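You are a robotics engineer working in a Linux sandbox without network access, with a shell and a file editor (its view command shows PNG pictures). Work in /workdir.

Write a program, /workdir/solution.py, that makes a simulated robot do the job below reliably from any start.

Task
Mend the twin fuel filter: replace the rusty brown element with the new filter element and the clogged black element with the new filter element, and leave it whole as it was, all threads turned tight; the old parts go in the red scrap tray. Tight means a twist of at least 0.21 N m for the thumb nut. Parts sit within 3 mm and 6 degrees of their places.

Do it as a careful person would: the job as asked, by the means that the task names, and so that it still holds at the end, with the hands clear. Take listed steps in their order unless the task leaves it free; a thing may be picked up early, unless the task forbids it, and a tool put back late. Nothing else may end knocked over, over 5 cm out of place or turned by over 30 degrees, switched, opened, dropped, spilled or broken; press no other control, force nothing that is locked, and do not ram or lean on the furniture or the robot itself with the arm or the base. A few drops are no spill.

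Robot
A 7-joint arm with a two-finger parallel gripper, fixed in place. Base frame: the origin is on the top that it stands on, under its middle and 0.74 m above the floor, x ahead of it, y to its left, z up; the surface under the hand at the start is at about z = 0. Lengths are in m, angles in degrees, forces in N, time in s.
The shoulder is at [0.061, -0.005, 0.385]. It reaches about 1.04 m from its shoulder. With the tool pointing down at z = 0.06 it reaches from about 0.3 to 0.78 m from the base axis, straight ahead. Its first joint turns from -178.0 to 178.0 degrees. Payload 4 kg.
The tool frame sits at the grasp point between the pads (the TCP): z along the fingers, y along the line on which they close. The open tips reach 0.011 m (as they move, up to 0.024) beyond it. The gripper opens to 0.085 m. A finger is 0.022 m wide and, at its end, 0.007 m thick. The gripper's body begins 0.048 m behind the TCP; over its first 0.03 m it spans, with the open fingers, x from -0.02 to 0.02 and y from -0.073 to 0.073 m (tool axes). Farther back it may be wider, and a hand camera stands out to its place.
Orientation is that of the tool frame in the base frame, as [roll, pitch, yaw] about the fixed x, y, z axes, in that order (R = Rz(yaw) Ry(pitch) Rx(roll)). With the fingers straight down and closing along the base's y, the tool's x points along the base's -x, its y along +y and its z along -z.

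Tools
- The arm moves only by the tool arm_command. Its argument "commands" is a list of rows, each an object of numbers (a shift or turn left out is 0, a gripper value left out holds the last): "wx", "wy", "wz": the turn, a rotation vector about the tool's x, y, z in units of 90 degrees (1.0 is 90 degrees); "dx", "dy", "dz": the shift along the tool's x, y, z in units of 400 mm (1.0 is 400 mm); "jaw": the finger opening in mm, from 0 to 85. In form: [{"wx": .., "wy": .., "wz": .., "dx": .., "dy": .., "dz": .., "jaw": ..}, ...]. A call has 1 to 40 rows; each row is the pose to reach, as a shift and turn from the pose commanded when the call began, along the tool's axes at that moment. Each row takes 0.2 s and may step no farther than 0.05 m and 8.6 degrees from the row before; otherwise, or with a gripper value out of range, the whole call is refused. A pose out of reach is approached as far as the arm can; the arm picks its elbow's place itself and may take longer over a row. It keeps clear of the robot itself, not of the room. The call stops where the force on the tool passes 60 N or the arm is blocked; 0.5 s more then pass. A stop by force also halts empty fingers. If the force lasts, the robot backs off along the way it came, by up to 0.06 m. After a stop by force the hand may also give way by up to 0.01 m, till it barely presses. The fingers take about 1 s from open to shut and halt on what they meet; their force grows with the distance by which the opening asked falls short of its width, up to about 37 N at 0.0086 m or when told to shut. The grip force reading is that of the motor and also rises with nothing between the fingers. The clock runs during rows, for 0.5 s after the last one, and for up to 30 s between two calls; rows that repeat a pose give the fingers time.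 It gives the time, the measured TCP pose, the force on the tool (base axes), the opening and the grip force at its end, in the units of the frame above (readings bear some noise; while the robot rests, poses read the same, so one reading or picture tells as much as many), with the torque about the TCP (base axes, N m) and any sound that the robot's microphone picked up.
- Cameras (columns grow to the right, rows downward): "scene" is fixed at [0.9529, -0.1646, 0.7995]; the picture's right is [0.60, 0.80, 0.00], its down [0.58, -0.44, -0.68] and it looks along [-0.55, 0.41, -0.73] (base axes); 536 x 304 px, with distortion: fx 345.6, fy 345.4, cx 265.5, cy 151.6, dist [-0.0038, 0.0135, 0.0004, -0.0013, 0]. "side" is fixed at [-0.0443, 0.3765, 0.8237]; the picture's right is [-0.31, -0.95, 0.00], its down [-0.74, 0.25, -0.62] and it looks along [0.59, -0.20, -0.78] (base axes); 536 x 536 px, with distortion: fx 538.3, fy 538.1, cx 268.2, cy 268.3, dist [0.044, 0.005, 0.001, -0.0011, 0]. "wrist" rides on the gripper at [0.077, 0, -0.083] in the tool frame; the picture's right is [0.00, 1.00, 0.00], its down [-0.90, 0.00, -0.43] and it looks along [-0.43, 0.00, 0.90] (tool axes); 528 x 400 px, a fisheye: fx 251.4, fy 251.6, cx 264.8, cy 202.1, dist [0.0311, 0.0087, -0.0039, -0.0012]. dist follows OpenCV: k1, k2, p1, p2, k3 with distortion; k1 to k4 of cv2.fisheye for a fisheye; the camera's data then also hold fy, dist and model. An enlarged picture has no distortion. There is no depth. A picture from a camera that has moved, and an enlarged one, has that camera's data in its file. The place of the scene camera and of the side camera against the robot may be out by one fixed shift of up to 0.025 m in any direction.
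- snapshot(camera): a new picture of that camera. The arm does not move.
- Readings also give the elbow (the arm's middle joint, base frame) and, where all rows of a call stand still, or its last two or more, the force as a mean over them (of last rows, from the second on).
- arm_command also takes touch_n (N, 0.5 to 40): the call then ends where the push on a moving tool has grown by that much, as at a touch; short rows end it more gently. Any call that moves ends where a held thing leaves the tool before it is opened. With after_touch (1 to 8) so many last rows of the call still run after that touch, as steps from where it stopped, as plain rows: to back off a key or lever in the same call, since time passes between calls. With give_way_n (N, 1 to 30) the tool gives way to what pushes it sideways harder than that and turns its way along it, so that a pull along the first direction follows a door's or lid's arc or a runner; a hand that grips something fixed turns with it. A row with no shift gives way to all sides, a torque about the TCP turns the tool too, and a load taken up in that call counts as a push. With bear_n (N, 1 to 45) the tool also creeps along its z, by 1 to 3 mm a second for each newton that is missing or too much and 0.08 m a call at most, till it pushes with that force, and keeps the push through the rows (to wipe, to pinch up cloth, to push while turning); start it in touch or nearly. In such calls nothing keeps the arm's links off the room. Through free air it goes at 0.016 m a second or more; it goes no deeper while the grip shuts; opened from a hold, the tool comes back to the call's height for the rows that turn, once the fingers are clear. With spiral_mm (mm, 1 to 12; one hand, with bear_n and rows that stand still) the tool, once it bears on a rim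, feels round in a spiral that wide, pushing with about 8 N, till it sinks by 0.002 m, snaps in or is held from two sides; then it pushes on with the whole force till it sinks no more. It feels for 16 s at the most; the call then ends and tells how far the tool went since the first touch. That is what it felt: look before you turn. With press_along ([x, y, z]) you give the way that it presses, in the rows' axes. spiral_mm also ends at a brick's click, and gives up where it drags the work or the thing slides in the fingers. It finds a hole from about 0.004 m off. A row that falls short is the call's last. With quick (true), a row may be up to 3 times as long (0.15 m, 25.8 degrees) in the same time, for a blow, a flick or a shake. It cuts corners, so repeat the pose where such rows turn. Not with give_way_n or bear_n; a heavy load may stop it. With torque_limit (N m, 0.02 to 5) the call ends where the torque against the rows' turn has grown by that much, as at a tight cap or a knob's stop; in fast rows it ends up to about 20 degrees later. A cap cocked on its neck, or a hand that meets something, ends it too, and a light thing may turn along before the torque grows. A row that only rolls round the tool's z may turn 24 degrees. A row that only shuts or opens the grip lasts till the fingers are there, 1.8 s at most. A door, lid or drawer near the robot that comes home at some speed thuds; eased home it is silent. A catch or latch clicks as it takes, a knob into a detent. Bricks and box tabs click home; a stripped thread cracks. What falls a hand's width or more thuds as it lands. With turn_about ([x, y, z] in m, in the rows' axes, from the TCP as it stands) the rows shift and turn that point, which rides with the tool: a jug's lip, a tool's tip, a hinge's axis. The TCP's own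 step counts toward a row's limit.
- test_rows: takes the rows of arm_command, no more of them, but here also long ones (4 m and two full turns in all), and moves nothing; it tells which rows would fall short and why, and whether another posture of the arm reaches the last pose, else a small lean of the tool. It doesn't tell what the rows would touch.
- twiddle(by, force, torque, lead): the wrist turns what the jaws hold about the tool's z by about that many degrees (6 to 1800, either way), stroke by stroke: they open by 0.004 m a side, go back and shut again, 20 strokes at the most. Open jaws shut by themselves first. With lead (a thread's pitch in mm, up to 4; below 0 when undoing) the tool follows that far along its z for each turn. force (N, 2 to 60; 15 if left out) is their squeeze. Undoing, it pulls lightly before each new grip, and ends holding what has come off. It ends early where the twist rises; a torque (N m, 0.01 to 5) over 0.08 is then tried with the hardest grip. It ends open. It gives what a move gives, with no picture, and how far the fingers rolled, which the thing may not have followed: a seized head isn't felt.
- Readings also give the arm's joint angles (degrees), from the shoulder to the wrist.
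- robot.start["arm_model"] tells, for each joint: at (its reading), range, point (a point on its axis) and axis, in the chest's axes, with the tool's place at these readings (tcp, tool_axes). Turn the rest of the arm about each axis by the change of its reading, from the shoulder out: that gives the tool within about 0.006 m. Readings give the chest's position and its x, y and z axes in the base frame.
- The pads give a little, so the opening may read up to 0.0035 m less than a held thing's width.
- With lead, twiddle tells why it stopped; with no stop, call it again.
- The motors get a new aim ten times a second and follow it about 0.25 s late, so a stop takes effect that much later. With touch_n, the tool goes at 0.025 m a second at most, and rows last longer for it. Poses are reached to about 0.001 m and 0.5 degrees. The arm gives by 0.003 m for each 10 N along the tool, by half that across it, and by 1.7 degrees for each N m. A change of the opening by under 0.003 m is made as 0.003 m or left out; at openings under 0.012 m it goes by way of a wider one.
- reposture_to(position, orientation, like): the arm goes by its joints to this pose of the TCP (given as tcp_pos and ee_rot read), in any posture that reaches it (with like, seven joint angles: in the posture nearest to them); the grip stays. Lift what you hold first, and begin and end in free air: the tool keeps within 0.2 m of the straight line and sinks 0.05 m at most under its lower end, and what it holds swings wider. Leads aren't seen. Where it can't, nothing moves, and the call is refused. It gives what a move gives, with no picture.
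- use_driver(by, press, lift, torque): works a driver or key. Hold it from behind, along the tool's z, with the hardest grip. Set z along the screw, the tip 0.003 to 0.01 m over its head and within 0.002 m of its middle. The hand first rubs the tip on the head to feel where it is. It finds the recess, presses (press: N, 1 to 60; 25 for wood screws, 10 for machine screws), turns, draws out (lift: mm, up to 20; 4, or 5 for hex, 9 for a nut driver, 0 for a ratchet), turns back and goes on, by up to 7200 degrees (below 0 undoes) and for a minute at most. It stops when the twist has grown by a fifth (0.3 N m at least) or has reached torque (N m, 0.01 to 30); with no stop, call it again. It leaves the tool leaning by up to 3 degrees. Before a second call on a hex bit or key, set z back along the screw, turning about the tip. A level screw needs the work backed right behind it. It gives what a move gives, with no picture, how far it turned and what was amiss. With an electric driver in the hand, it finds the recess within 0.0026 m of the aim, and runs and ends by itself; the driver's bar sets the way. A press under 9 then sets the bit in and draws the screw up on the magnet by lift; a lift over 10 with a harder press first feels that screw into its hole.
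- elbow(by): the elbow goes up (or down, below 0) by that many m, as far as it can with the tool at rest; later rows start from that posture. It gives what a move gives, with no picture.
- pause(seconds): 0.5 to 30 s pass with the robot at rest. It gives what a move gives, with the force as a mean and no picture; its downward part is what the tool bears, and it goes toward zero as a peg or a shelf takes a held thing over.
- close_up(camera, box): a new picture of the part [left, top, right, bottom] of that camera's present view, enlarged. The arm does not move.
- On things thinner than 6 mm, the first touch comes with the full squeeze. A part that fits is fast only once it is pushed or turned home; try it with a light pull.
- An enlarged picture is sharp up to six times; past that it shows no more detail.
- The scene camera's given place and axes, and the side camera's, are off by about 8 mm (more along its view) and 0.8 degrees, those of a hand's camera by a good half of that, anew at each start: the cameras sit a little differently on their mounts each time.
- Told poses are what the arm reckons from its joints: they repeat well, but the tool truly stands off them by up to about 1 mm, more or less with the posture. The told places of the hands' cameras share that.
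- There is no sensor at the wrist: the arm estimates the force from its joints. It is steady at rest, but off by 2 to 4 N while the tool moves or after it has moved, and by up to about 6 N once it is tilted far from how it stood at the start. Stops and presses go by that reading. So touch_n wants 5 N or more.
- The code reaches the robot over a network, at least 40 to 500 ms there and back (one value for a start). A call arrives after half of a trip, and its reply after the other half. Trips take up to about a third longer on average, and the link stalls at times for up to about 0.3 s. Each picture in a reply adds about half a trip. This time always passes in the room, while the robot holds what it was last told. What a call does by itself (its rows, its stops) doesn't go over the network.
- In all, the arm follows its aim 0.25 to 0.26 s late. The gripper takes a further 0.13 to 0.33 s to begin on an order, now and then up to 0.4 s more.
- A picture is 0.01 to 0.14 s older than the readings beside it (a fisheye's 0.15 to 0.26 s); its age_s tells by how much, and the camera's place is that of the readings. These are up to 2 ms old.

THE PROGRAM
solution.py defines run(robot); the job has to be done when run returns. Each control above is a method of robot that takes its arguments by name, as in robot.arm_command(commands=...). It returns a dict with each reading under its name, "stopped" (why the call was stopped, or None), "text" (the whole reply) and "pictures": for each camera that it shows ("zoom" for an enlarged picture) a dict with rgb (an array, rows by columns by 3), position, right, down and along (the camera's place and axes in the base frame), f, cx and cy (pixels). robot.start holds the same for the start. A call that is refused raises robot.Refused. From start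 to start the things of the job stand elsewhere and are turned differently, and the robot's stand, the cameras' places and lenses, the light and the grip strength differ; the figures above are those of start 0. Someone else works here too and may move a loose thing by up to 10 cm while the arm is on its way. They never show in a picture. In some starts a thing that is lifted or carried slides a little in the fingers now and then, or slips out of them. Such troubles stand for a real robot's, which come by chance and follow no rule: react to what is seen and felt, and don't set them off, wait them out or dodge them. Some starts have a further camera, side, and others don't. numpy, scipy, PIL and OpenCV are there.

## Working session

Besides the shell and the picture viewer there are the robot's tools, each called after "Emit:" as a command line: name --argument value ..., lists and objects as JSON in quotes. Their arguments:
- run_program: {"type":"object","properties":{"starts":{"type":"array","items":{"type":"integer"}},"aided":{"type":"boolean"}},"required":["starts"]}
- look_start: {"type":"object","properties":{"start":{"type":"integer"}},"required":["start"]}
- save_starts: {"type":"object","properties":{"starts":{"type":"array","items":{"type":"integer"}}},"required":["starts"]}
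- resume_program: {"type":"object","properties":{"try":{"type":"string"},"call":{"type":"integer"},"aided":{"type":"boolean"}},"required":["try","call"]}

Start 0 reads:
clock: 0.0
tcp_pos: [0.486, 0.2432, 0.3975]
ee_rot: [180.0, 0.0, 180.0]
wrist_force: [0.0, 0.0, 0.1]
torque: [0.0, 0.01, 0.0]
width: 0.0852
finger_force: 0.0
joint angles: [14.5, 27.8, -25.0, 74.3, 11.5, 80.4, 141.0]
elbow: [0.2489, 0.043, 0.7579]
chest position: [-0.0001, -0.0001, 0.3848]
chest axes: [[1.0, 0.0004, 0.0], [-0.0004, 1.0, 0.0], [0.0, 0.0, 1.0]]
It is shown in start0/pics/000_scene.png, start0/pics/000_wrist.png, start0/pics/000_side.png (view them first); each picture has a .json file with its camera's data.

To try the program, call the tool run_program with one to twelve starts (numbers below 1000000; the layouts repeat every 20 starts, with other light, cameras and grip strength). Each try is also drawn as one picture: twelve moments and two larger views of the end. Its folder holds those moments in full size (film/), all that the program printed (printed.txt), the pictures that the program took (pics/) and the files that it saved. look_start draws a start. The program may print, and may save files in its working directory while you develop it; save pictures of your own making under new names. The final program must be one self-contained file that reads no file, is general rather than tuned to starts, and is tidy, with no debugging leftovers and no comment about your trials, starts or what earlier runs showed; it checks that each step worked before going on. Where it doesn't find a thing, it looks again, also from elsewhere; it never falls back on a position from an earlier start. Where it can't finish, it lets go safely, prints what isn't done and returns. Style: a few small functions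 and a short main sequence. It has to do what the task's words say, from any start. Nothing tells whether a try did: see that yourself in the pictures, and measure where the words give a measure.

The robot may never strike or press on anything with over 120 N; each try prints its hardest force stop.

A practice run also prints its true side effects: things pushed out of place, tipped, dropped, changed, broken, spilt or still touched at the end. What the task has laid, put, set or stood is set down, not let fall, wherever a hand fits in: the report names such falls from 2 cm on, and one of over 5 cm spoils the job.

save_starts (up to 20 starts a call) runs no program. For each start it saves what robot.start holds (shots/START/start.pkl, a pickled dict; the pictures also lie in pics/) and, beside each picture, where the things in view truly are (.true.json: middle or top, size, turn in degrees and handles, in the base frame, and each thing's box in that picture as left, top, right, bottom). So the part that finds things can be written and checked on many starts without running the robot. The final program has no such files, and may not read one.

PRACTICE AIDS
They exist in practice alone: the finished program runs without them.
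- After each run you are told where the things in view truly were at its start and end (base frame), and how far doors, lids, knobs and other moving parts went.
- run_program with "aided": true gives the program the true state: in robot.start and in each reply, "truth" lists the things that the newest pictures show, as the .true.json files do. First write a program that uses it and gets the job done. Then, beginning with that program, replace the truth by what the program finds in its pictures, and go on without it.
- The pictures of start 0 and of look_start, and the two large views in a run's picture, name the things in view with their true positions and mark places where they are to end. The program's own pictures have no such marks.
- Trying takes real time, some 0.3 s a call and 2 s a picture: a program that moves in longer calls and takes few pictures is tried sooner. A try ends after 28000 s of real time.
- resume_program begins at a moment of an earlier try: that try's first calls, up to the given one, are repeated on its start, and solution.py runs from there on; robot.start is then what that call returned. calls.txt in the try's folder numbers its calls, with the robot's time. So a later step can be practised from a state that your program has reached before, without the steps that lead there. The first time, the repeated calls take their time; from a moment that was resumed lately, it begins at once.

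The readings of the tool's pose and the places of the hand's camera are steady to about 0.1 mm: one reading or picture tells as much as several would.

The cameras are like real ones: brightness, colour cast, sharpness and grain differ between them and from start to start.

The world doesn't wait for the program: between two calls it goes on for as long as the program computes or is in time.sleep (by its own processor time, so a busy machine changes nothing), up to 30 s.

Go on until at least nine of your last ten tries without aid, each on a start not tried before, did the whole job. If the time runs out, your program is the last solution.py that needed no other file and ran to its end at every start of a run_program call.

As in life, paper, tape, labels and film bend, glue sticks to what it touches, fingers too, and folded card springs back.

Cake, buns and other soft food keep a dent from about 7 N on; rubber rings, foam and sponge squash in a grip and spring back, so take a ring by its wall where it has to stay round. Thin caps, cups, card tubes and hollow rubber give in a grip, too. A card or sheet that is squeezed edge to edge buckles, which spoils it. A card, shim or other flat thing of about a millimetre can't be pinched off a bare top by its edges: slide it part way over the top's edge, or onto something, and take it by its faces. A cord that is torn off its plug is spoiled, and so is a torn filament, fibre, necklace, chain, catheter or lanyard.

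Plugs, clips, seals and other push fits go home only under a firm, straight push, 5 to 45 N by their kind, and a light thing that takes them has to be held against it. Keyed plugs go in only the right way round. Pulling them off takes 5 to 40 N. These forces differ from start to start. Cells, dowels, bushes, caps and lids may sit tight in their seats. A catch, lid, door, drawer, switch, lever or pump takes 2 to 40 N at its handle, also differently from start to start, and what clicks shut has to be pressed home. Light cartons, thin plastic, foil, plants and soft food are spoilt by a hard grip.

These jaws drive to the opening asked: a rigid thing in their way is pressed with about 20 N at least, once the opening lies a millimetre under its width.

```bash
cd /workdir && ls -laR . | head -50 && cat start0/pics/*.json; nproc; free -g; python3 --version
```

```text
.:
total 16
drwxr-xr-x  4 agent agent 4096 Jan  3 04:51 .
drwxr-xr-x 22 root  root  4096 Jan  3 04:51 ..
drwxr-xr-x  2 agent agent 4096 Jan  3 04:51 pics
drwxr-xr-x  3 agent agent 4096 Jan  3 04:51 start0

./pics:
total 8
drwxr-xr-x 2 agent agent 4096 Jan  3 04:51 .
drwxr-xr-x 4 agent agent 4096 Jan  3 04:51 ..

./start0:
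total 12
drwxr-xr-x 3 agent agent 4096 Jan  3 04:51 .
drwxr-xr-x 4 agent agent 4096 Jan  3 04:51 ..
drwxr-xr-x 2 agent agent 4096 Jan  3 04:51 pics

./start0/pics:
total 1008
drwxr-xr-x 2 agent agent   4096 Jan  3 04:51 .
drwxr-xr-x 3 agent agent   4096 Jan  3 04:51 ..
-rw-r--r-- 1 agent agent    275 Jan  1  1970 000_scene.json
-rw-r--r-- 1 agent agent 274530 Jan  1  1970 000_scene.png
-rw-r--r-- 1 agent agent    275 Jan  1  1970 000_side.json
-rw-r--r-- 1 agent agent 460322 Jan  1  1970 000_side.png
-rw-r--r-- 1 agent agent    273 Jan  1  1970 000_wrist.json
-rw-r--r-- 1 agent agent 268882 Jan  1  1970 000_wrist.png
{"position": [0.9529, -0.1646, 0.7995], "right": [0.599, 0.8008, 0.0], "down": [0.5849, -0.4375, -0.683], "along": [-0.5469, 0.4091, -0.7305], "f": 345.6, "cx": 265.5, "cy": 151.6, "fy": 345.4, "dist": [-0.0038, 0.0135, 0.0004, -0.0013, 0], "model": "radial", "age_s": 0.028}{"position": [-0.0443, 0.3765, 0.8237], "right": [-0.3146, -0.9492, 0.0], "down": [-0.7417, 0.2458, -0.6241], "along": [0.5924, -0.1963, -0.7814], "f": 538.3, "cx": 268.2, "cy": 268.3, "fy": 538.1, "dist": [0.044, 0.005, 0.001, -0.0011, 0], "model": "radial", "age_s": 0.044}{"position": [0.4092, 0.2435, 0.4805], "right": [0.0014, 1.0, 0.0005], "down": [0.9027, -0.0015, 0.4303], "along": [0.4303, -0.0002, -0.9027], "f": 251.4, "cx": 264.8, "cy": 202.1, "fy": 251.6, "dist": [0.0311, 0.0087, -0.0039, -0.0012], "model": "fisheye", "age_s": 0.206}2
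               total        used        free      shared  buff/cache   available
Mem:               3           0           3           0           0           3
Swap:              0           0           0
Python 3.13.15
```

View /workdir/start0/pics/000_scene.png

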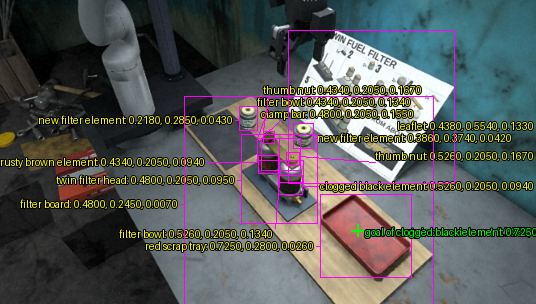

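View /workdir/start0/pics/000_wrist.png

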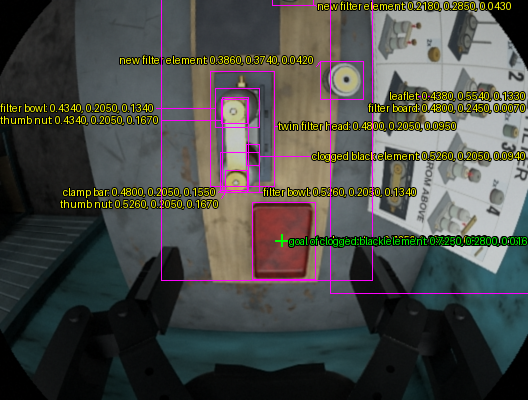

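View /workdir/start0/pics/000_side.png

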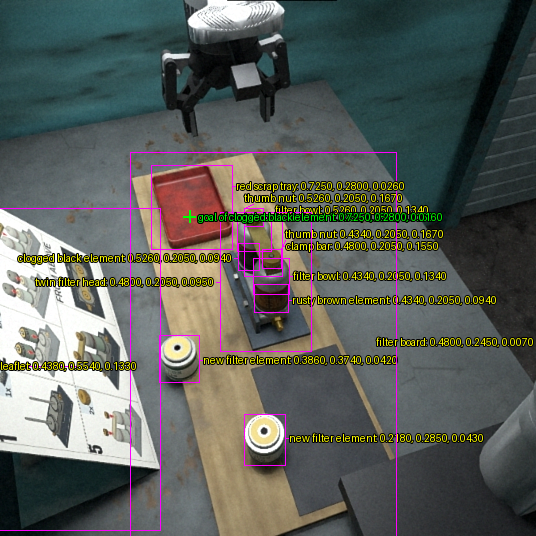

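Emit:
save_starts --starts '[0,1,2,3,4,5,6,7,8,9,10,11,12,13,14,15,16,17,18,19]'

```text
shots/0: start.pkl, pics/000_scene.true.json, pics/000_wrist.true.json, pics/000_side.true.json
shots/1: start.pkl, pics/000_scene.true.json, pics/000_wrist.true.json, pics/000_side.true.json
shots/2: start.pkl, pics/000_scene.true.json, pics/000_wrist.true.json, pics/000_side.true.json
shots/3: start.pkl, pics/000_scene.true.json, pics/000_wrist.true.json, pics/000_side.true.json
shots/4: start.pkl, pics/000_scene.true.json, pics/000_wrist.true.json, pics/000_side.true.json
shots/5: start.pkl, pics/000_scene.true.json, pics/000_wrist.true.json, pics/000_side.true.json
shots/6: start.pkl, pics/000_scene.true.json, pics/000_wrist.true.json, pics/000_side.true.json
shots/7: start.pkl, pics/000_scene.true.json, pics/000_wrist.true.json, pics/000_side.true.json
shots/8: start.pkl, pics/000_scene.true.json, pics/000_wrist.true.json, pics/000_side.true.json
shots/9: start.pkl, pics/000_scene.true.json, pics/000_wrist.true.json, pics/000_side.true.json
shots/10: start.pkl, pics/000_scene.true.json, pics/000_wrist.true.json, pics/000_side.true.json
shots/11: start.pkl, pics/000_scene.true.json, pics/000_wrist.true.json, pics/000_side.true.json
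shots/12: start.pkl, pics/000_scene.true.json, pics/000_wrist.true.json, pics/000_side.true.json
shots/13: start.pkl, pics/000_scene.true.json, pics/000_wrist.true.json, pics/000_side.true.json
shots/14: start.pkl, pics/000_scene.true.json, pics/000_wrist.true.json, pics/000_side.true.json
shots/15: start.pkl, pics/000_scene.true.json, pics/000_wrist.true.json, pics/000_side.true.json
shots/16: start.pkl, pics/000_scene.true.json, pics/000_wrist.true.json, pics/000_side.true.json
shots/17: start.pkl, pics/000_scene.true.json, pics/000_wrist.true.json, pics/000_side.true.json
shots/18: start.pkl, pics/000_scene.true.json, pics/000_wrist.true.json, pics/000_side.true.json
shots/19: start.pkl, pics/000_scene.true.json, pics/000_wrist.true.json, pics/000_side.true.json
```

```bash
cd /workdir && ls shots/0/pics && python3 -c "
import json,pickle
for t in json.load(open('shots/0/pics/000_side.true.json')) if isinstance(json.load(open('shots/0/pics/000_side.true.json')),list) else [json.load(open('shots/0/pics/000_side.true.json'))]: print(t)
s=pickle.load(open('shots/0/start.pkl','rb'))
for k,v in s.items():
    if k!='pictures': print(k,v)
for k,v in s['pictures'].items(): print(k,{a:(b if a!='rgb' else b.shape) for a,b in v.items()})
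"; pip list 2>/dev/null; which gcc g++ cc
```

```text
000_scene.json
000_scene.png
000_scene.true.json
000_side.json
000_side.png
000_side.true.json
000_wrist.json
000_wrist.png
000_wrist.true.json
{'time_s': 0.0, 'things': [{'name': 'clamp bar', 'centre': [0.48, 0.205, 0.155], 'size': [0.124, 0.026, 0.008], 'yaw': 0.0, 'tilt': 0, 'foot_top_z': [0.151, 0.159], 'box': [244, 216, 282, 276]}, {'name': 'new filter element', 'centre': [0.386, 0.374, 0.042], 'size': [0.056, 0.056, 0.06], 'yaw': -61.0, 'tilt': 0, 'foot_top_z': [0.012, 0.072], 'box': [159, 335, 199, 382]}, {'name': 'filter bowl', 'centre': [0.434, 0.205, 0.134], 'size': [0.056, 0.056, 0.035], 'yaw': 0.0, 'tilt': 0, 'foot_top_z': [0.116, 0.151], 'box': [253, 258, 289, 294]}, {'name': 'new filter element', 'centre': [0.218, 0.285, 0.043], 'size': [0.056, 0.056, 0.06], 'yaw': -56.0, 'tilt': 3, 'foot_top_z': [0.011, 0.075], 'box': [244, 414, 285, 465]}, {'name': 'filter bowl', 'centre': [0.526, 0.205, 0.134], 'size': [0.056, 0.056, 0.035], 'yaw': 0.0, 'tilt': 0, 'foot_top_z': [0.116, 0.151], 'box': [237, 217, 271, 251]}, {'name': 'thumb nut', 'centre': [0.434, 0.205, 0.167], 'size': [0.029, 0.029, 0.017], 'yaw': 0.0, 'tilt': 0, 'foot_top_z': [0.159, 0.176], 'box': [262, 249, 281, 268]}, {'name': 'thumb nut', 'centre': [0.526, 0.205, 0.167], 'size': [0.029, 0.029, 0.017], 'yaw': 0.0, 'tilt': 0, 'foot_top_z': [0.159, 0.176], 'box': [244, 208, 263, 226]}, {'name': 'rusty brown element', 'centre': [0.434, 0.205, 0.094], 'size': [0.056, 0.056, 0.06], 'yaw': 0.0, 'tilt': 0, 'foot_top_z': [0.064, 0.124], 'box': [254, 284, 288, 312]}, {'name': 'clogged black element', 'centre': [0.526, 0.205, 0.094], 'size': [0.056, 0.056, 0.06], 'yaw': 0.0, 'tilt': 0, 'foot_top_z': [0.064, 0.124], 'box': [238, 243, 259, 270]}, {'name': 'scrap',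 'top': [0.725, 0.28, 0.016], 'size': [0.184, 0.119], 'yaw': 0.0}, {'name': 'twin filter head', 'centre': [0.48, 0.205, 0.095], 'size': [0.21, 0.104, 0.165], 'yaw': 0.0, 'tilt': 0, 'foot_top_z': [0.012, 0.177], 'box': [220, 212, 311, 351]}, {'name': 'filter board', 'centre': [0.48, 0.245, 0.007], 'size': [0.76, 0.27, 0.014], 'yaw': 0.0, 'tilt': 0, 'foot_top_z': [0.0, 0.014], 'box': [130, 152, 396, 538]}, {'name': 'leaflet', 'centre': [0.438, 0.554, 0.133], 'size': [0.42, 0.193, 0.265], 'yaw': 5.0, 'tilt': 0, 'foot_top_z': [0.0, 0.265], 'box': [-4, 208, 160, 530]}, {'name': 'red scrap tray', 'centre': [0.725, 0.28, 0.026], 'size': [0.19, 0.125, 0.028], 'yaw': 0.0, 'tilt': 0, 'foot_top_z': [0.012, 0.04], 'box': [151, 165, 232, 249]}]}
stopped None
text clock: 0.0
tcp_pos: [0.486, 0.2432, 0.3975]
ee_rot: [180.0, 0.0, 180.0]
wrist_force: [0.0, 0.0, 0.1]
torque: [0.0, 0.01, 0.0]
width: 0.0852
finger_force: 0.0
joint angles: [14.5, 27.8, -25.0, 74.3, 11.5, 80.4, 141.0]
elbow: [0.2489, 0.043, 0.7579]
chest position: [-0.0001, -0.0001, 0.3848]
chest axes: [[1.0, 0.0004, 0.0], [-0.0004, 1.0, 0.0], [0.0, 0.0, 1.0]]
clock 0.0
tcp_pos [0.486, 0.2432, 0.3975]
ee_rot [180.0, 0.0, 180.0]
wrist_force [0.0, 0.0, 0.1]
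torque [0.0, 0.01, 0.0]
width 0.0852
finger_force 0.0
joint angles [14.5, 27.8, -25.0, 74.3, 11.5, 80.4, 141.0]
elbow [0.2489, 0.043, 0.7579]
chest position [-0.0001, -0.0001, 0.3848]
chest axes [[1.0, 0.0004, 0.0], [-0.0004, 1.0, 0.0], [0.0, 0.0, 1.0]]
arm_model {'at': [14.52, 27.77, -25.04, 74.31, 11.52, 80.35, 141.0], 'range': [[-175.0, 175.0], [-126.0, 126.0], [-175.0, 175.0], [2.0, 145.0], [-175.0, 175.0], [-117.0, 117.0], [-175.0, 175.0]], 'point': [[0.06, 0.0, -0.1283], [0.0613, -0.0052, 0.0], [0.1578, 0.0132, 0.1862], [0.2489, 0.0428, 0.3736], [0.405, 0.1769, 0.34], [0.4862, 0.2427, 0.3224], [0.4861, 0.2429, 0.1549]], 'axis': [[0.0, 0.0, 1.0], [-0.2508, 0.968, 0.0], [-0.451, -0.1168, -0.8849], [-0.5898, 0.7831, 0.1972], [-0.7669, -0.6196, 0.167], [-0.6284, 0.7779, 0.0003], [-0.0003, -0.0006, 1.0]], 'slides': [False, False, False, False, False, False, False], 'tcp': [0.4861, 0.243, 0.0128], 'tool_axes': [[-1.0, 0.0012, -0.0003], [0.0012, 1.0, 0.0006], [0.0003, 0.0006, -1.0]]}
scene {'position': array([ 0.9529, -0.1646,  0.7995]), 'right': array([0.599 , 0.8008, 0.    ]), 'down': array([ 0.5849, -0.4375, -0.683 ]), 'along': array([-0.5469,  0.4091, -0.7305]), 'f': 345.6, 'cx': 265.5, 'cy': 151.6, 'fy': 345.4, 'dist': array([-0.0038,  0.0135,  0.0004, -0.0013,  0.    ]), 'model': 'radial', 'age_s': 0.028, 'rgb': (304, 536, 3)}
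wrist {'position': array([0.4092, 0.2435, 0.4805]), 'right': array([1.4e-03, 1.0e+00, 5.0e-04]), 'down': array([ 0.9027, -0.0015,  0.4303]), 'along': array([ 4.303e-01, -2.000e-04, -9.027e-01]), 'f': 251.4, 'cx': 264.8, 'cy': 202.1, 'fy': 251.6, 'dist': array([ 0.0311,  0.0087, -0.0039, -0.0012]), 'model': 'fisheye', 'age_s': 0.206, 'rgb': (400, 528, 3)}
side {'position': array([-0.0443,  0.3765,  0.8237]), 'right': array([-0.3146, -0.9492,  0.    ]), 'down': array([-0.7417,  0.2458, -0.6241]), 'along': array([ 0.5924, -0.1963, -0.7814]), 'f': 538.3, 'cx': 268.2, 'cy': 268.3, 'fy': 538.1, 'dist': array([ 0.044 ,  0.005 ,  0.001 , -0.0011,  0.    ]), 'model': 'radial', 'age_s': 0.044, 'rgb': (536, 536, 3)}which: no gcc in (/usr/local/sbin:/usr/local/bin:/usr/sbin:/usr/bin:/sbin:/bin)
which: no g++ in (/usr/local/sbin:/usr/local/bin:/usr/sbin:/usr/bin:/sbin:/bin)
which: no cc in (/usr/local/sbin:/usr/local/bin:/usr/sbin:/usr/bin:/sbin:/bin)
```

```bash
cd /workdir && python3 -c "
import json,pickle,glob,cv2,scipy,numpy
print(cv2.__version__,scipy.__version__,numpy.__version__)
for i in range(20):
    s=pickle.load(open(f'shots/{i}/start.pkl','rb'))
    print('==',i,s['tcp_pos'],s['ee_rot'],s['joint angles'],s['chest position'],list(s['pictures']), [ (k,v['rgb'].shape[:2],v['f'],v['position'].tolist()) for k,v in s['pictures'].items()])
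    seen=set()
    for f in glob.glob(f'shots/{i}/pics/*.true.json'):
        for t in json.load(open(f))['things']:
            k=(t['name'],tuple(t.get('centre',t.get('top'))),tuple(t['size']),t['yaw'],t.get('tilt'))
            seen.add(k)
    for k in sorted(seen,key=str):
        if k[0] in ('scrap',): continue
        if i>3 and k[0] in ('filter bowl',): continue
        print('  ',*k)
"
```

```text
4.12.0 1.16.1 2.3.5
== 0 [0.486, 0.2432, 0.3975] [180.0, 0.0, 180.0] [14.5, 27.8, -25.0, 74.3, 11.5, 80.4, 141.0] [-0.0001, -0.0001, 0.3848] ['scene', 'wrist', 'side'] [('scene', (304, 536), 345.6, [0.9529, -0.1646, 0.7995]), ('wrist', (400, 528), 251.4, [0.4092, 0.2435, 0.4805]), ('side', (536, 536), 538.3, [-0.0443, 0.3765, 0.8237])]
   clamp bar (0.48, 0.205, 0.155) (0.124, 0.026, 0.008) 0.0 0
   clogged black element (0.526, 0.205, 0.094) (0.056, 0.056, 0.06) 0.0 0
   filter board (0.48, 0.245, 0.007) (0.76, 0.27, 0.014) 0.0 0
   filter bowl (0.434, 0.205, 0.134) (0.056, 0.056, 0.035) 0.0 0
   filter bowl (0.526, 0.205, 0.134) (0.056, 0.056, 0.035) 0.0 0
   leaflet (0.438, 0.554, 0.133) (0.42, 0.193, 0.265) 5.0 0
   new filter element (0.218, 0.285, 0.043) (0.056, 0.056, 0.06) -56.0 3
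   new filter element (0.386, 0.374, 0.042) (0.056, 0.056, 0.06) -61.0 0
   red scrap tray (0.725, 0.28, 0.026) (0.19, 0.125, 0.028) 0.0 0
   rusty brown element (0.434, 0.205, 0.094) (0.056, 0.056, 0.06) 0.0 0
   thumb nut (0.434, 0.205, 0.167) (0.029, 0.029, 0.017) 0.0 0
   thumb nut (0.526, 0.205, 0.167) (0.029, 0.029, 0.017) 0.0 0
   twin filter head (0.48, 0.205, 0.095) (0.21, 0.104, 0.165) 0.0 0
== 1 [0.4164, 0.1959, 0.4266] [180.0, 0.1, 180.0] [2.9, 16.5, -34.6, 86.4, 9.4, 80.0, 141.9] [-0.0001, -0.0001, 0.3848] ['scene', 'wrist', 'side'] [('scene', (304, 536), 406.9, [-0.1513, -0.0087, 0.7169]), ('wrist', (400, 528), 251.4, [0.3398, 0.1959, 0.5092]), ('side', (536, 536), 705.4, [0.5538, 0.0609, 1.063])]
   clamp bar (0.48, 0.205, 0.155) (0.124, 0.026, 0.008) 0.0 0
   clogged black element (0.526, 0.205, 0.094) (0.056, 0.056, 0.06) 0.0 0
   filter board (0.48, 0.245, 0.007) (0.76, 0.27, 0.014) 0.0 0
   filter bowl (0.434, 0.205, 0.134) (0.056, 0.056, 0.035) 0.0 0
   filter bowl (0.526, 0.205, 0.134) (0.056, 0.056, 0.035) 0.0 0
   new filter element (0.222, 0.25, 0.044) (0.056, 0.056, 0.06) 70.0 0
   new filter element (0.225, 0.377, 0.042) (0.056, 0.056, 0.06) -89.0 0
   rusty brown element (0.434, 0.205, 0.094) (0.056, 0.056, 0.06) 0.0 0
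   thumb nut (0.434, 0.205, 0.167) (0.029, 0.029, 0.017) 0.0 0
   thumb nut (0.526, 0.205, 0.167) (0.029, 0.029, 0.017) 0.0 0
   twin filter head (0.48, 0.205, 0.095) (0.21, 0.104, 0.165) 0.0 0
== 2 [0.2598, -0.3677, 0.402] [-179.9, 0.1, 179.9] [-58.6, 15.6, 4.1, 88.9, -1.1, 75.4, -117.2] [0.0, 0.0003, 0.3847] ['scene', 'wrist', 'side'] [('scene', (304, 536), 409.4, [-0.3533, 0.2754, 1.0141]), ('wrist', (400, 528), 251.4, [0.1831, -0.3671, 0.4848]), ('side', (536, 536), 506.1, [0.2572, 0.4752, 0.7861])]
   clamp bar (0.484, -0.124, 0.155) (0.124, 0.026, 0.008) -45.0 0
   clogged black element (0.517, -0.156, 0.094) (0.056, 0.056, 0.06) -45.0 0
   filter bowl (0.452, -0.091, 0.134) (0.056, 0.056, 0.035) -45.0 0
   filter bowl (0.517, -0.156, 0.134) (0.056, 0.056, 0.035) -45.0 0
   new filter element (0.315, 0.18, 0.042) (0.056, 0.056, 0.06) 132.0 0
   new filter element (0.449, 0.108, 0.042) (0.056, 0.056, 0.06) -57.0 0
   rusty brown element (0.452, -0.091, 0.094) (0.056, 0.056, 0.06) -45.0 0
   thumb nut (0.452, -0.091, 0.167) (0.029, 0.029, 0.017) -45.0 0
   thumb nut (0.517, -0.156, 0.167) (0.029, 0.029, 0.017) -45.0 0
== 3 [0.4521, 0.233, 0.4305] [179.9, 0.0, -179.9] [14.4, 22.0, -24.6, 76.7, 9.0, 83.2, 141.6] [0.0, 0.0002, 0.3848] ['scene', 'wrist', 'side'] [('scene', (304, 536), 389.4, [0.8732, 0.008, 0.8828]), ('wrist', (400, 528), 251.4, [0.3752, 0.233, 0.5132]), ('side', (536, 536), 709.1, [0.0699, -0.0232, 0.8826])]
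   clamp bar (0.43, 0.255, 0.155) (0.124, 0.026, 0.008) 0.0 0
   clogged black element (0.476, 0.255, 0.094) (0.056, 0.056, 0.06) 0.0 0
   filter board (0.43, 0.295, 0.007) (0.76, 0.27, 0.014) 0.0 0
   filter bowl (0.384, 0.255, 0.134) (0.056, 0.056, 0.035) 0.0 0
   filter bowl (0.476, 0.255, 0.134) (0.056, 0.056, 0.035) 0.0 0
   new filter element (0.196, 0.341, 0.043) (0.056, 0.056, 0.06) -38.0 2
   new filter element (0.361, 0.445, 0.038) (0.056, 0.056, 0.06) -153.0 23
   rusty brown element (0.384, 0.255, 0.094) (0.056, 0.056, 0.06) 0.0 0
   thumb nut (0.384, 0.255, 0.167) (0.029, 0.029, 0.017) 0.0 0
   thumb nut (0.476, 0.255, 0.167) (0.029, 0.029, 0.017) 0.0 0
   twin filter head (0.43, 0.255, 0.095) (0.21, 0.104, 0.165) 0.0 0
== 4 [0.4274, 0.3357, 0.3896] [-180.0, 0.0, -179.9] [39.9, 26.9, -3.9, 74.4, 1.7, 78.8, 136.4] [0.0, 0.0001, 0.3848] ['scene', 'wrist', 'side'] [('scene', (304, 536), 318.1, [-0.1284, 0.4645, 0.6863]), ('wrist', (400, 528), 251.4, [0.3507, 0.3358, 0.4725]), ('side', (536, 536), 701.8, [0.4803, -0.0042, 1.0189])]
   clamp bar (0.43, 0.205, 0.155) (0.124, 0.026, 0.008) 0.0 0
   clogged black element (0.476, 0.205, 0.094) (0.056, 0.056, 0.06) 0.0 0
   filter board (0.43, 0.245, 0.007) (0.76, 0.27, 0.014) 0.0 0
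   leaflet (0.448, 0.543, 0.133) (0.42, 0.193, 0.265) -9.0 0
   new filter element (0.25, 0.25, 0.044) (0.056, 0.056, 0.06) 176.0 0
   new filter element (0.268, 0.349, 0.042) (0.056, 0.056, 0.06) 135.0 0
   red scrap tray (0.675, 0.28, 0.026) (0.19, 0.125, 0.028) 0.0 0
   rusty brown element (0.384, 0.205, 0.094) (0.056, 0.056, 0.06) 0.0 0
   thumb nut (0.384, 0.205, 0.167) (0.029, 0.029, 0.017) 0.0 0
   thumb nut (0.476, 0.205, 0.167) (0.029, 0.029, 0.017) 0.0 0
   twin filter head (0.43, 0.205, 0.095) (0.21, 0.104, 0.165) 0.0 0
== 5 [0.4152, 0.1971, 0.4246] [-180.0, 0.0, -180.0] [3.0, 16.6, -34.9, 86.6, 9.6, 79.8, 141.5] [0.0, 0.0001, 0.3848] ['scene', 'wrist', 'side'] [('scene', (304, 536), 370.9, [0.0765, 0.3273, 0.7463]), ('wrist', (400, 528), 251.4, [0.3388, 0.1974, 0.5073]), ('side', (536, 536), 666.7, [0.2938, -0.1997, 1.0276])]
   clamp bar (0.484, -0.124, 0.155) (0.124, 0.026, 0.008) -45.0 0
   clogged black element (0.517, -0.156, 0.094) (0.056, 0.056, 0.06) -45.0 0
   new filter element (0.491, 0.108, 0.042) (0.056, 0.056, 0.06) 171.0 0
   new filter element (0.552, -0.017, 0.042) (0.056, 0.056, 0.06) 88.0 0
   rusty brown element (0.452, -0.091, 0.094) (0.056, 0.056, 0.06) -45.0 0
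   thumb nut (0.452, -0.091, 0.167) (0.029, 0.029, 0.017) -45.0 0
   thumb nut (0.517, -0.156, 0.167) (0.029, 0.029, 0.017) -45.0 0
== 6 [0.3225, 0.3283, 0.4443] [179.9, 0.0, -179.9] [51.3, 14.8, 0.3, 82.1, -0.2, 83.0, 129.1] [0.0, -0.0002, 0.3849] ['scene', 'wrist', 'side'] [('scene', (304, 536), 363.5, [-0.1258, 0.0066, 0.679]), ('wrist', (400, 528), 251.4, [0.246, 0.3282, 0.5269]), ('side', (536, 536), 709.1, [-0.7256, -0.1773, 1.0899])]
   clamp bar (0.48, 0.205, 0.155) (0.124, 0.026, 0.008) 0.0 0
   clogged black element (0.526, 0.205, 0.094) (0.056, 0.056, 0.06) 0.0 0
   new filter element (0.243, 0.246, 0.044) (0.056, 0.056, 0.06) -80.0 0
   new filter element (0.327, 0.258, 0.044) (0.056, 0.056, 0.06) 100.0 0
   rusty brown element (0.434, 0.205, 0.094) (0.056, 0.056, 0.06) 0.0 0
   thumb nut (0.434, 0.205, 0.167) (0.029, 0.029, 0.017) 0.0 0
   thumb nut (0.526, 0.205, 0.167) (0.029, 0.029, 0.017) 0.0 0
== 7 [0.3103, 0.3385, 0.403] [-180.0, 0.0, -179.9] [50.8, 16.1, -3.4, 88.0, 1.0, 75.9, 125.9] [0.0, 0.0001, 0.3846] ['scene', 'wrist', 'side'] [('scene', (304, 536), 210.0, [0.2366, -0.6289, 0.6549]), ('wrist', (400, 528), 251.4, [0.2339, 0.3384, 0.4857]), ('side', (536, 536), 505.3, [0.7726, 0.5983, 0.8829])]
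   clamp bar (0.38, 0.255, 0.155) (0.124, 0.026, 0.008) 0.0 0
   clogged black element (0.426, 0.255, 0.094) (0.056, 0.056, 0.06) 0.0 0
   filter board (0.38, 0.295, 0.007) (0.76, 0.27, 0.014) 0.0 0
   leaflet (0.483, 0.581, 0.133) (0.42, 0.193, 0.265) 6.0 0
   new filter element (0.146, 0.299, 0.044) (0.056, 0.056, 0.06) 37.0 0
   new filter element (0.272, 0.408, 0.042) (0.056, 0.056, 0.06) 10.0 0
   rusty brown element (0.334, 0.255, 0.094) (0.056, 0.056, 0.06) 0.0 0
   thumb nut (0.334, 0.255, 0.167) (0.029, 0.029, 0.017) 0.0 0
   thumb nut (0.426, 0.255, 0.167) (0.029, 0.029, 0.017) 0.0 0
   twin filter head (0.38, 0.255, 0.095) (0.21, 0.104, 0.165) 0.0 0
== 8 [0.4224, -0.1817, 0.4146] [180.0, 0.0, 180.0] [-4.0, 14.2, 29.7, 90.0, -7.2, 77.7, -145.6] [-0.0001, 0.0001, 0.385] ['scene', 'wrist', 'side'] [('scene', (304, 536), 290.5, [0.162, 0.4753, 0.8174]), ('wrist', (400, 528), 251.4, [0.3457, -0.1813, 0.4972]), ('side', (536, 536), 629.5, [0.5058, -0.4572, 1.0533])]
   clamp bar (0.484, -0.124, 0.155) (0.124, 0.026, 0.008) -45.0 0
   clogged black element (0.517, -0.156, 0.094) (0.056, 0.056, 0.06) -45.0 0
   filter board (0.513, -0.096, 0.007) (0.76, 0.27, 0.014) -45.0 0
   new filter element (0.33, 0.035, 0.044) (0.056, 0.056, 0.06) -52.0 0
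   new filter element (0.377, 0.252, 0.038) (0.056, 0.056, 0.06) 146.0 23
   rusty brown element (0.452, -0.091, 0.094) (0.056, 0.056, 0.06) -45.0 0
   thumb nut (0.452, -0.091, 0.167) (0.029, 0.029, 0.017) -45.0 0
   thumb nut (0.517, -0.156, 0.167) (0.029, 0.029, 0.017) -45.0 0
   twin filter head (0.484, -0.124, 0.095) (0.21, 0.104, 0.165) -45.0 0
== 9 [0.4232, 0.0429, 0.3878] [180.0, 0.1, 180.0] [-45.8, 23.8, -73.3, 98.2, 23.6, 75.7, 147.9] [0.0, -0.0002, 0.385] ['scene', 'wrist', 'side'] [('scene', (304, 536), 409.4, [0.0107, -0.1117, 0.8184]), ('wrist', (400, 528), 251.4, [0.3463, 0.0433, 0.4701]), ('side', (536, 536), 536.3, [0.0227, 0.5574, 0.8161])]
   clamp bar (0.48, 0.205, 0.155) (0.124, 0.026, 0.008) 0.0 0
   clogged black element (0.526, 0.205, 0.094) (0.056, 0.056, 0.06) 0.0 0
   filter board (0.48, 0.245, 0.007) (0.76, 0.27, 0.014) 0.0 0
   new filter element (0.269, 0.231, 0.044) (0.056, 0.056, 0.06) 39.0 0
   new filter element (0.538, 0.309, 0.042) (0.056, 0.056, 0.06) 154.0 0
   rusty brown element (0.434, 0.205, 0.094) (0.056, 0.056, 0.06) 0.0 0
   thumb nut (0.434, 0.205, 0.167) (0.029, 0.029, 0.017) 0.0 0
   thumb nut (0.526, 0.205, 0.167) (0.029, 0.029, 0.017) 0.0 0
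   twin filter head (0.48, 0.205, 0.095) (0.21, 0.104, 0.165) 0.0 0
== 10 [0.4107, 0.3559, 0.4064] [-179.9, 0.1, -179.9] [46.1, 26.6, 1.4, 71.7, -0.5, 81.7, 135.2] [0.0001, 0.0002, 0.3847] ['scene', 'wrist', 'side'] [('scene', (304, 536), 385.6, [0.907, -0.0336, 0.9176]), ('wrist', (400, 528), 251.4, [0.3338, 0.3562, 0.4889]), ('side', (536, 536), 520.2, [0.0816, 0.5427, 0.9004])]
   clamp bar (0.48, 0.255, 0.155) (0.124, 0.026, 0.008) 0.0 0
   clogged black element (0.526, 0.255, 0.094) (0.056, 0.056, 0.06) 0.0 0
   filter board (0.48, 0.295, 0.007) (0.76, 0.27, 0.014) 0.0 0
   leaflet (0.596, 0.575, 0.133) (0.42, 0.193, 0.265) -6.0 0
   new filter element (0.223, 0.428, 0.042) (0.056, 0.056, 0.06) -170.0 0
   new filter element (0.487, 0.348, 0.042) (0.056, 0.056, 0.06) 180.0 0
   rusty brown element (0.434, 0.255, 0.094) (0.056, 0.056, 0.06) 0.0 0
   thumb nut (0.434, 0.255, 0.167) (0.029, 0.029, 0.017) 0.0 0
   thumb nut (0.526, 0.255, 0.167) (0.029, 0.029, 0.017) 0.0 0
   twin filter head (0.48, 0.255, 0.095) (0.21, 0.104, 0.165) 0.0 0
== 11 [0.2669, 0.3976, 0.4149] [-180.0, 0.0, -180.0] [60.4, 19.4, -2.8, 81.2, 1.0, 79.5, 116.8] [0.0001, -0.0, 0.3849] ['scene', 'wrist', 'side'] [('scene', (304, 536), 315.4, [-0.1299, 0.4664, 0.7041]), ('wrist', (400, 528), 251.4, [0.1902, 0.3978, 0.4975]), ('side', (536, 536), 709.1, [-0.5268, -0.1524, 0.5694])]
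   clamp bar (0.48, 0.255, 0.155) (0.124, 0.026, 0.008) 0.0 0
   clogged black element (0.526, 0.255, 0.094) (0.056, 0.056, 0.06) 0.0 0
   leaflet (0.445, 0.62, 0.133) (0.42, 0.193, 0.265) -1.0 0
   new filter element (0.225, 0.281, 0.044) (0.056, 0.056, 0.06) 148.0 0
   new filter element (0.439, 0.385, 0.042) (0.056, 0.056, 0.06) -70.0 0
   rusty brown element (0.434, 0.255, 0.094) (0.056, 0.056, 0.06) 0.0 0
   thumb nut (0.434, 0.255, 0.167) (0.029, 0.029, 0.017) 0.0 0
   thumb nut (0.526, 0.255, 0.167) (0.029, 0.029, 0.017) 0.0 0
== 12 [0.4731, 0.2077, 0.3617] [180.0, 0.1, -180.0] [2.4, 27.7, -37.7, 84.8, 17.3, 73.3, 138.2] [0.0001, -0.0001, 0.3848] ['scene', 'wrist', 'side'] [('scene', (304, 536), 387.8, [-0.0672, -0.0129, 0.713]), ('wrist', (400, 528), 251.4, [0.3963, 0.2081, 0.4443]), ('side', (536, 536), 709.1, [-0.3439, 0.5736, 0.9207])]
   clamp bar (0.48, 0.255, 0.155) (0.124, 0.026, 0.008) 0.0 0
   clogged black element (0.526, 0.255, 0.094) (0.056, 0.056, 0.06) 0.0 0
   filter board (0.48, 0.295, 0.007) (0.76, 0.27, 0.014) 0.0 0
   new filter element (0.256, 0.265, 0.044) (0.056, 0.056, 0.06) 163.0 0
   new filter element (0.414, 0.405, 0.042) (0.056, 0.056, 0.06) -173.0 0
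   red scrap tray (0.725, 0.33, 0.026) (0.19, 0.125, 0.028) 0.0 0
   rusty brown element (0.434, 0.255, 0.094) (0.056, 0.056, 0.06) 0.0 0
   thumb nut (0.434, 0.255, 0.167) (0.029, 0.029, 0.017) 0.0 0
   thumb nut (0.526, 0.255, 0.167) (0.029, 0.029, 0.017) 0.0 0
   twin filter head (0.48, 0.255, 0.095) (0.21, 0.104, 0.165) 0.0 0
== 13 [0.5245, -0.141, 0.3773] [179.9, 0.1, 179.6] [12.6, 30.5, 49.6, 80.2, -23.2, 79.7, -143.3] [0.0001, 0.0, 0.3847] ['scene', 'wrist', 'side'] [('scene', (304, 536), 326.2, [0.2041, 0.3825, 0.7904]), ('wrist', (400, 528), 251.4, [0.4477, -0.1399, 0.4596]), ('side', (536, 536), 667.9, [0.2485, -0.2018, 1.0396])]
   clamp bar (0.484, -0.124, 0.155) (0.124, 0.026, 0.008) -45.0 0
   clogged black element (0.517, -0.156, 0.094) (0.056, 0.056, 0.06) -45.0 0
   filter board (0.513, -0.096, 0.007) (0.76, 0.27, 0.014) -45.0 0
   leaflet (0.644, 0.148, 0.133) (0.42, 0.193, 0.265) -48.0 0
   new filter element (0.347, -0.036, 0.044) (0.056, 0.056, 0.06) -108.0 0
   new filter element (0.399, 0.081, 0.043) (0.056, 0.056, 0.06) 41.0 3
   red scrap tray (0.711, -0.244, 0.026) (0.19, 0.125, 0.028) -45.0 0
   rusty brown element (0.452, -0.091, 0.094) (0.056, 0.056, 0.06) -45.0 0
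   thumb nut (0.452, -0.091, 0.167) (0.029, 0.029, 0.017) -45.0 0
   thumb nut (0.517, -0.156, 0.167) (0.029, 0.029, 0.017) -45.0 0
   twin filter head (0.484, -0.124, 0.095) (0.21, 0.104, 0.165) -45.0 0
== 14 [0.3739, -0.0426, 0.4555] [180.0, 0.0, -180.0] [101.8, -33.5, 69.4, 98.2, 31.2, 94.1, 146.5] [-0.0002, -0.0001, 0.3846] ['scene', 'wrist', 'side'] [('scene', (304, 536), 390.9, [0.8229, -0.2652, 0.8068]), ('wrist', (400, 528), 251.4, [0.297, -0.0423, 0.5382]), ('side', (536, 536), 709.1, [-0.5404, -0.0928, 0.8786])]
   clamp bar (0.43, 0.205, 0.155) (0.124, 0.026, 0.008) 0.0 0
   clogged black element (0.476, 0.205, 0.094) (0.056, 0.056, 0.06) 0.0 0
   new filter element (0.108, 0.348, 0.042) (0.056, 0.056, 0.06) -19.0 0
   new filter element (0.208, 0.26, 0.044) (0.056, 0.056, 0.06) -48.0 0
   rusty brown element (0.384, 0.205, 0.094) (0.056, 0.056, 0.06) 0.0 0
   thumb nut (0.384, 0.205, 0.167) (0.029, 0.029, 0.017) 0.0 0
   thumb nut (0.476, 0.205, 0.167) (0.029, 0.029, 0.017) 0.0 0
== 15 [0.4171, 0.2737, 0.4031] [180.0, 0.0, -180.0] [24.4, 21.2, -19.0, 82.1, 6.9, 77.9, 136.4] [-0.0001, 0.0002, 0.3849] ['scene', 'wrist', 'side'] [('scene', (304, 536), 309.7, [-0.1382, 0.3808, 0.6578]), ('wrist', (400, 528), 251.4, [0.3402, 0.274, 0.4858]), ('side', (536, 536), 625.4, [0.4724, 0.0152, 1.0203])]
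   clamp bar (0.48, 0.205, 0.155) (0.124, 0.026, 0.008) 0.0 0
   clogged black element (0.526, 0.205, 0.094) (0.056, 0.056, 0.06) 0.0 0
   filter board (0.48, 0.245, 0.007) (0.76, 0.27, 0.014) 0.0 0
   new filter element (0.278, 0.372, 0.042) (0.056, 0.056, 0.06) 18.0 0
   new filter element (0.312, 0.258, 0.044) (0.056, 0.056, 0.06) 12.0 0
   rusty brown element (0.434, 0.205, 0.094) (0.056, 0.056, 0.06) 0.0 0
   thumb nut (0.434, 0.205, 0.167) (0.029, 0.029, 0.017) 0.0 0
   thumb nut (0.526, 0.205, 0.167) (0.029, 0.029, 0.017) 0.0 0
   twin filter head (0.48, 0.205, 0.095) (0.21, 0.104, 0.165) 0.0 0
== 16 [0.4591, -0.0167, 0.4411] [-179.8, 0.0, 180.0] [125.1, -42.9, 79.1, 87.8, 42.7, 99.1, 138.5] [0.0001, 0.0001, 0.3848] ['scene', 'wrist', 'side'] [('scene', (304, 536), 363.1, [0.6091, -0.6049, 0.9235]), ('wrist', (400, 528), 251.4, [0.3824, -0.016, 0.5236]), ('side', (536, 536), 580.2, [1.0522, -0.194, 0.853])]
   clamp bar (0.484, -0.124, 0.155) (0.124, 0.026, 0.008) -45.0 0
   clogged black element (0.517, -0.156, 0.094) (0.056, 0.056, 0.06) -45.0 0
   filter board (0.513, -0.096, 0.007) (0.76, 0.27, 0.014) -45.0 0
   leaflet (0.643, 0.172, 0.133) (0.42, 0.193, 0.265) -40.0 0
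   new filter element (0.362, 0.202, 0.042) (0.056, 0.056, 0.06) -138.0 0
   new filter element (0.524, 0.02, 0.042) (0.056, 0.056, 0.06) 155.0 0
   rusty brown element (0.452, -0.091, 0.094) (0.056, 0.056, 0.06) -45.0 0
   thumb nut (0.452, -0.091, 0.167) (0.029, 0.029, 0.017) -45.0 0
   thumb nut (0.517, -0.156, 0.167) (0.029, 0.029, 0.017) -45.0 0
   twin filter head (0.484, -0.124, 0.095) (0.21, 0.104, 0.165) -45.0 0
== 17 [0.5144, 0.1749, 0.4418] [180.0, 0.0, 180.0] [-3.9, 30.5, -45.7, 67.7, 21.3, 89.9, 142.5] [-0.0, 0.0, 0.3848] ['scene', 'wrist', 'side'] [('scene', (304, 536), 409.4, [0.1349, 0.5351, 1.11]), ('wrist', (400, 528), 251.4, [0.4373, 0.175, 0.5247]), ('side', (536, 536), 635.6, [0.2251, -0.2379, 1.0135])]
   clamp bar (0.484, -0.124, 0.155) (0.124, 0.026, 0.008) -45.0 0
   clogged black element (0.517, -0.156, 0.094) (0.056, 0.056, 0.06) -45.0 0
   leaflet (0.716, 0.154, 0.133) (0.42, 0.193, 0.265) -49.0 0
   new filter element (0.337, -0.033, 0.044) (0.056, 0.056, 0.06) 110.0 0
   new filter element (0.511, 0.007, 0.042) (0.056, 0.056, 0.06) -67.0 0
   rusty brown element (0.452, -0.091, 0.094) (0.056, 0.056, 0.06) -45.0 0
   thumb nut (0.452, -0.091, 0.167) (0.029, 0.029, 0.017) -45.0 0
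   thumb nut (0.517, -0.156, 0.167) (0.029, 0.029, 0.017) -45.0 0
== 18 [0.4526, -0.0802, 0.438] [180.0, -0.1, -179.9] [3.8, 12.4, 19.9, 87.0, -4.2, 81.4, -163.6] [0.0001, -0.0001, 0.3847] ['scene', 'wrist', 'side'] [('scene', (304, 536), 409.4, [0.1396, -0.2064, 0.797]), ('wrist', (400, 528), 251.4, [0.376, -0.0801, 0.5209]), ('side', (536, 536), 524.0, [0.1554, 0.6028, 0.8409])]
   clamp bar (0.48, 0.255, 0.155) (0.124, 0.026, 0.008) 0.0 0
   clogged black element (0.526, 0.255, 0.094) (0.056, 0.056, 0.06) 0.0 0
   new filter element (0.321, 0.296, 0.044) (0.056, 0.056, 0.06) 74.0 0
   new filter element (0.457, 0.405, 0.042) (0.056, 0.056, 0.06) 129.0 0
   rusty brown element (0.434, 0.255, 0.094) (0.056, 0.056, 0.06) 0.0 0
   thumb nut (0.434, 0.255, 0.167) (0.029, 0.029, 0.017) 0.0 0
   thumb nut (0.526, 0.255, 0.167) (0.029, 0.029, 0.017) 0.0 0
== 19 [0.1047, 0.3612, 0.4673] [-180.0, 0.2, -179.5] [81.5, 6.9, -1.5, 87.8, 0.3, 85.2, 97.4] [0.0, 0.0001, 0.3847] ['scene', 'wrist', 'side'] [('scene', (304, 536), 306.0, [0.791, -0.1166, 0.8968]), ('wrist', (400, 528), 251.4, [0.0277, 0.3609, 0.5499]), ('side', (536, 536), 512.8, [0.7982, 0.6037, 0.9023])]
   clamp bar (0.43, 0.255, 0.155) (0.124, 0.026, 0.008) 0.0 0
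   clogged black element (0.476, 0.255, 0.094) (0.056, 0.056, 0.06) 0.0 0
   new filter element (0.178, 0.285, 0.044) (0.056, 0.056, 0.06) -93.0 0
   new filter element (0.383, 0.424, 0.042) (0.056, 0.056, 0.06) 54.0 0
   rusty brown element (0.384, 0.255, 0.094) (0.056, 0.056, 0.06) 0.0 0
   thumb nut (0.384, 0.255, 0.167) (0.029, 0.029, 0.017) 0.0 0
   thumb nut (0.476, 0.255, 0.167) (0.029, 0.029, 0.017) 0.0 0
```

```bash
cd /workdir && mkdir -p my && python3 -c "
import pickle,cv2,numpy as np
for cam in ['scene','wrist','side']:
  for part in range(2):
    ims=[]
    for i in range(part*10,part*10+10):
        s=pickle.load(open(f'shots/{i}/start.pkl','rb'))
        im=s['pictures'][cam]['rgb'][:,:,::-1].copy()
        cv2.putText(im,str(i),(5,20),0,0.7,(0,255,255),2)
        ims.append(im)
    ims+= [np.zeros_like(ims[0])]*2
    cv2.imwrite(f'my/all_{cam}{part}.png',np.vstack([np.hstack(ims[r*3:r*3+3]) for r in range(4)]))
"
```

```text
(no output)
```

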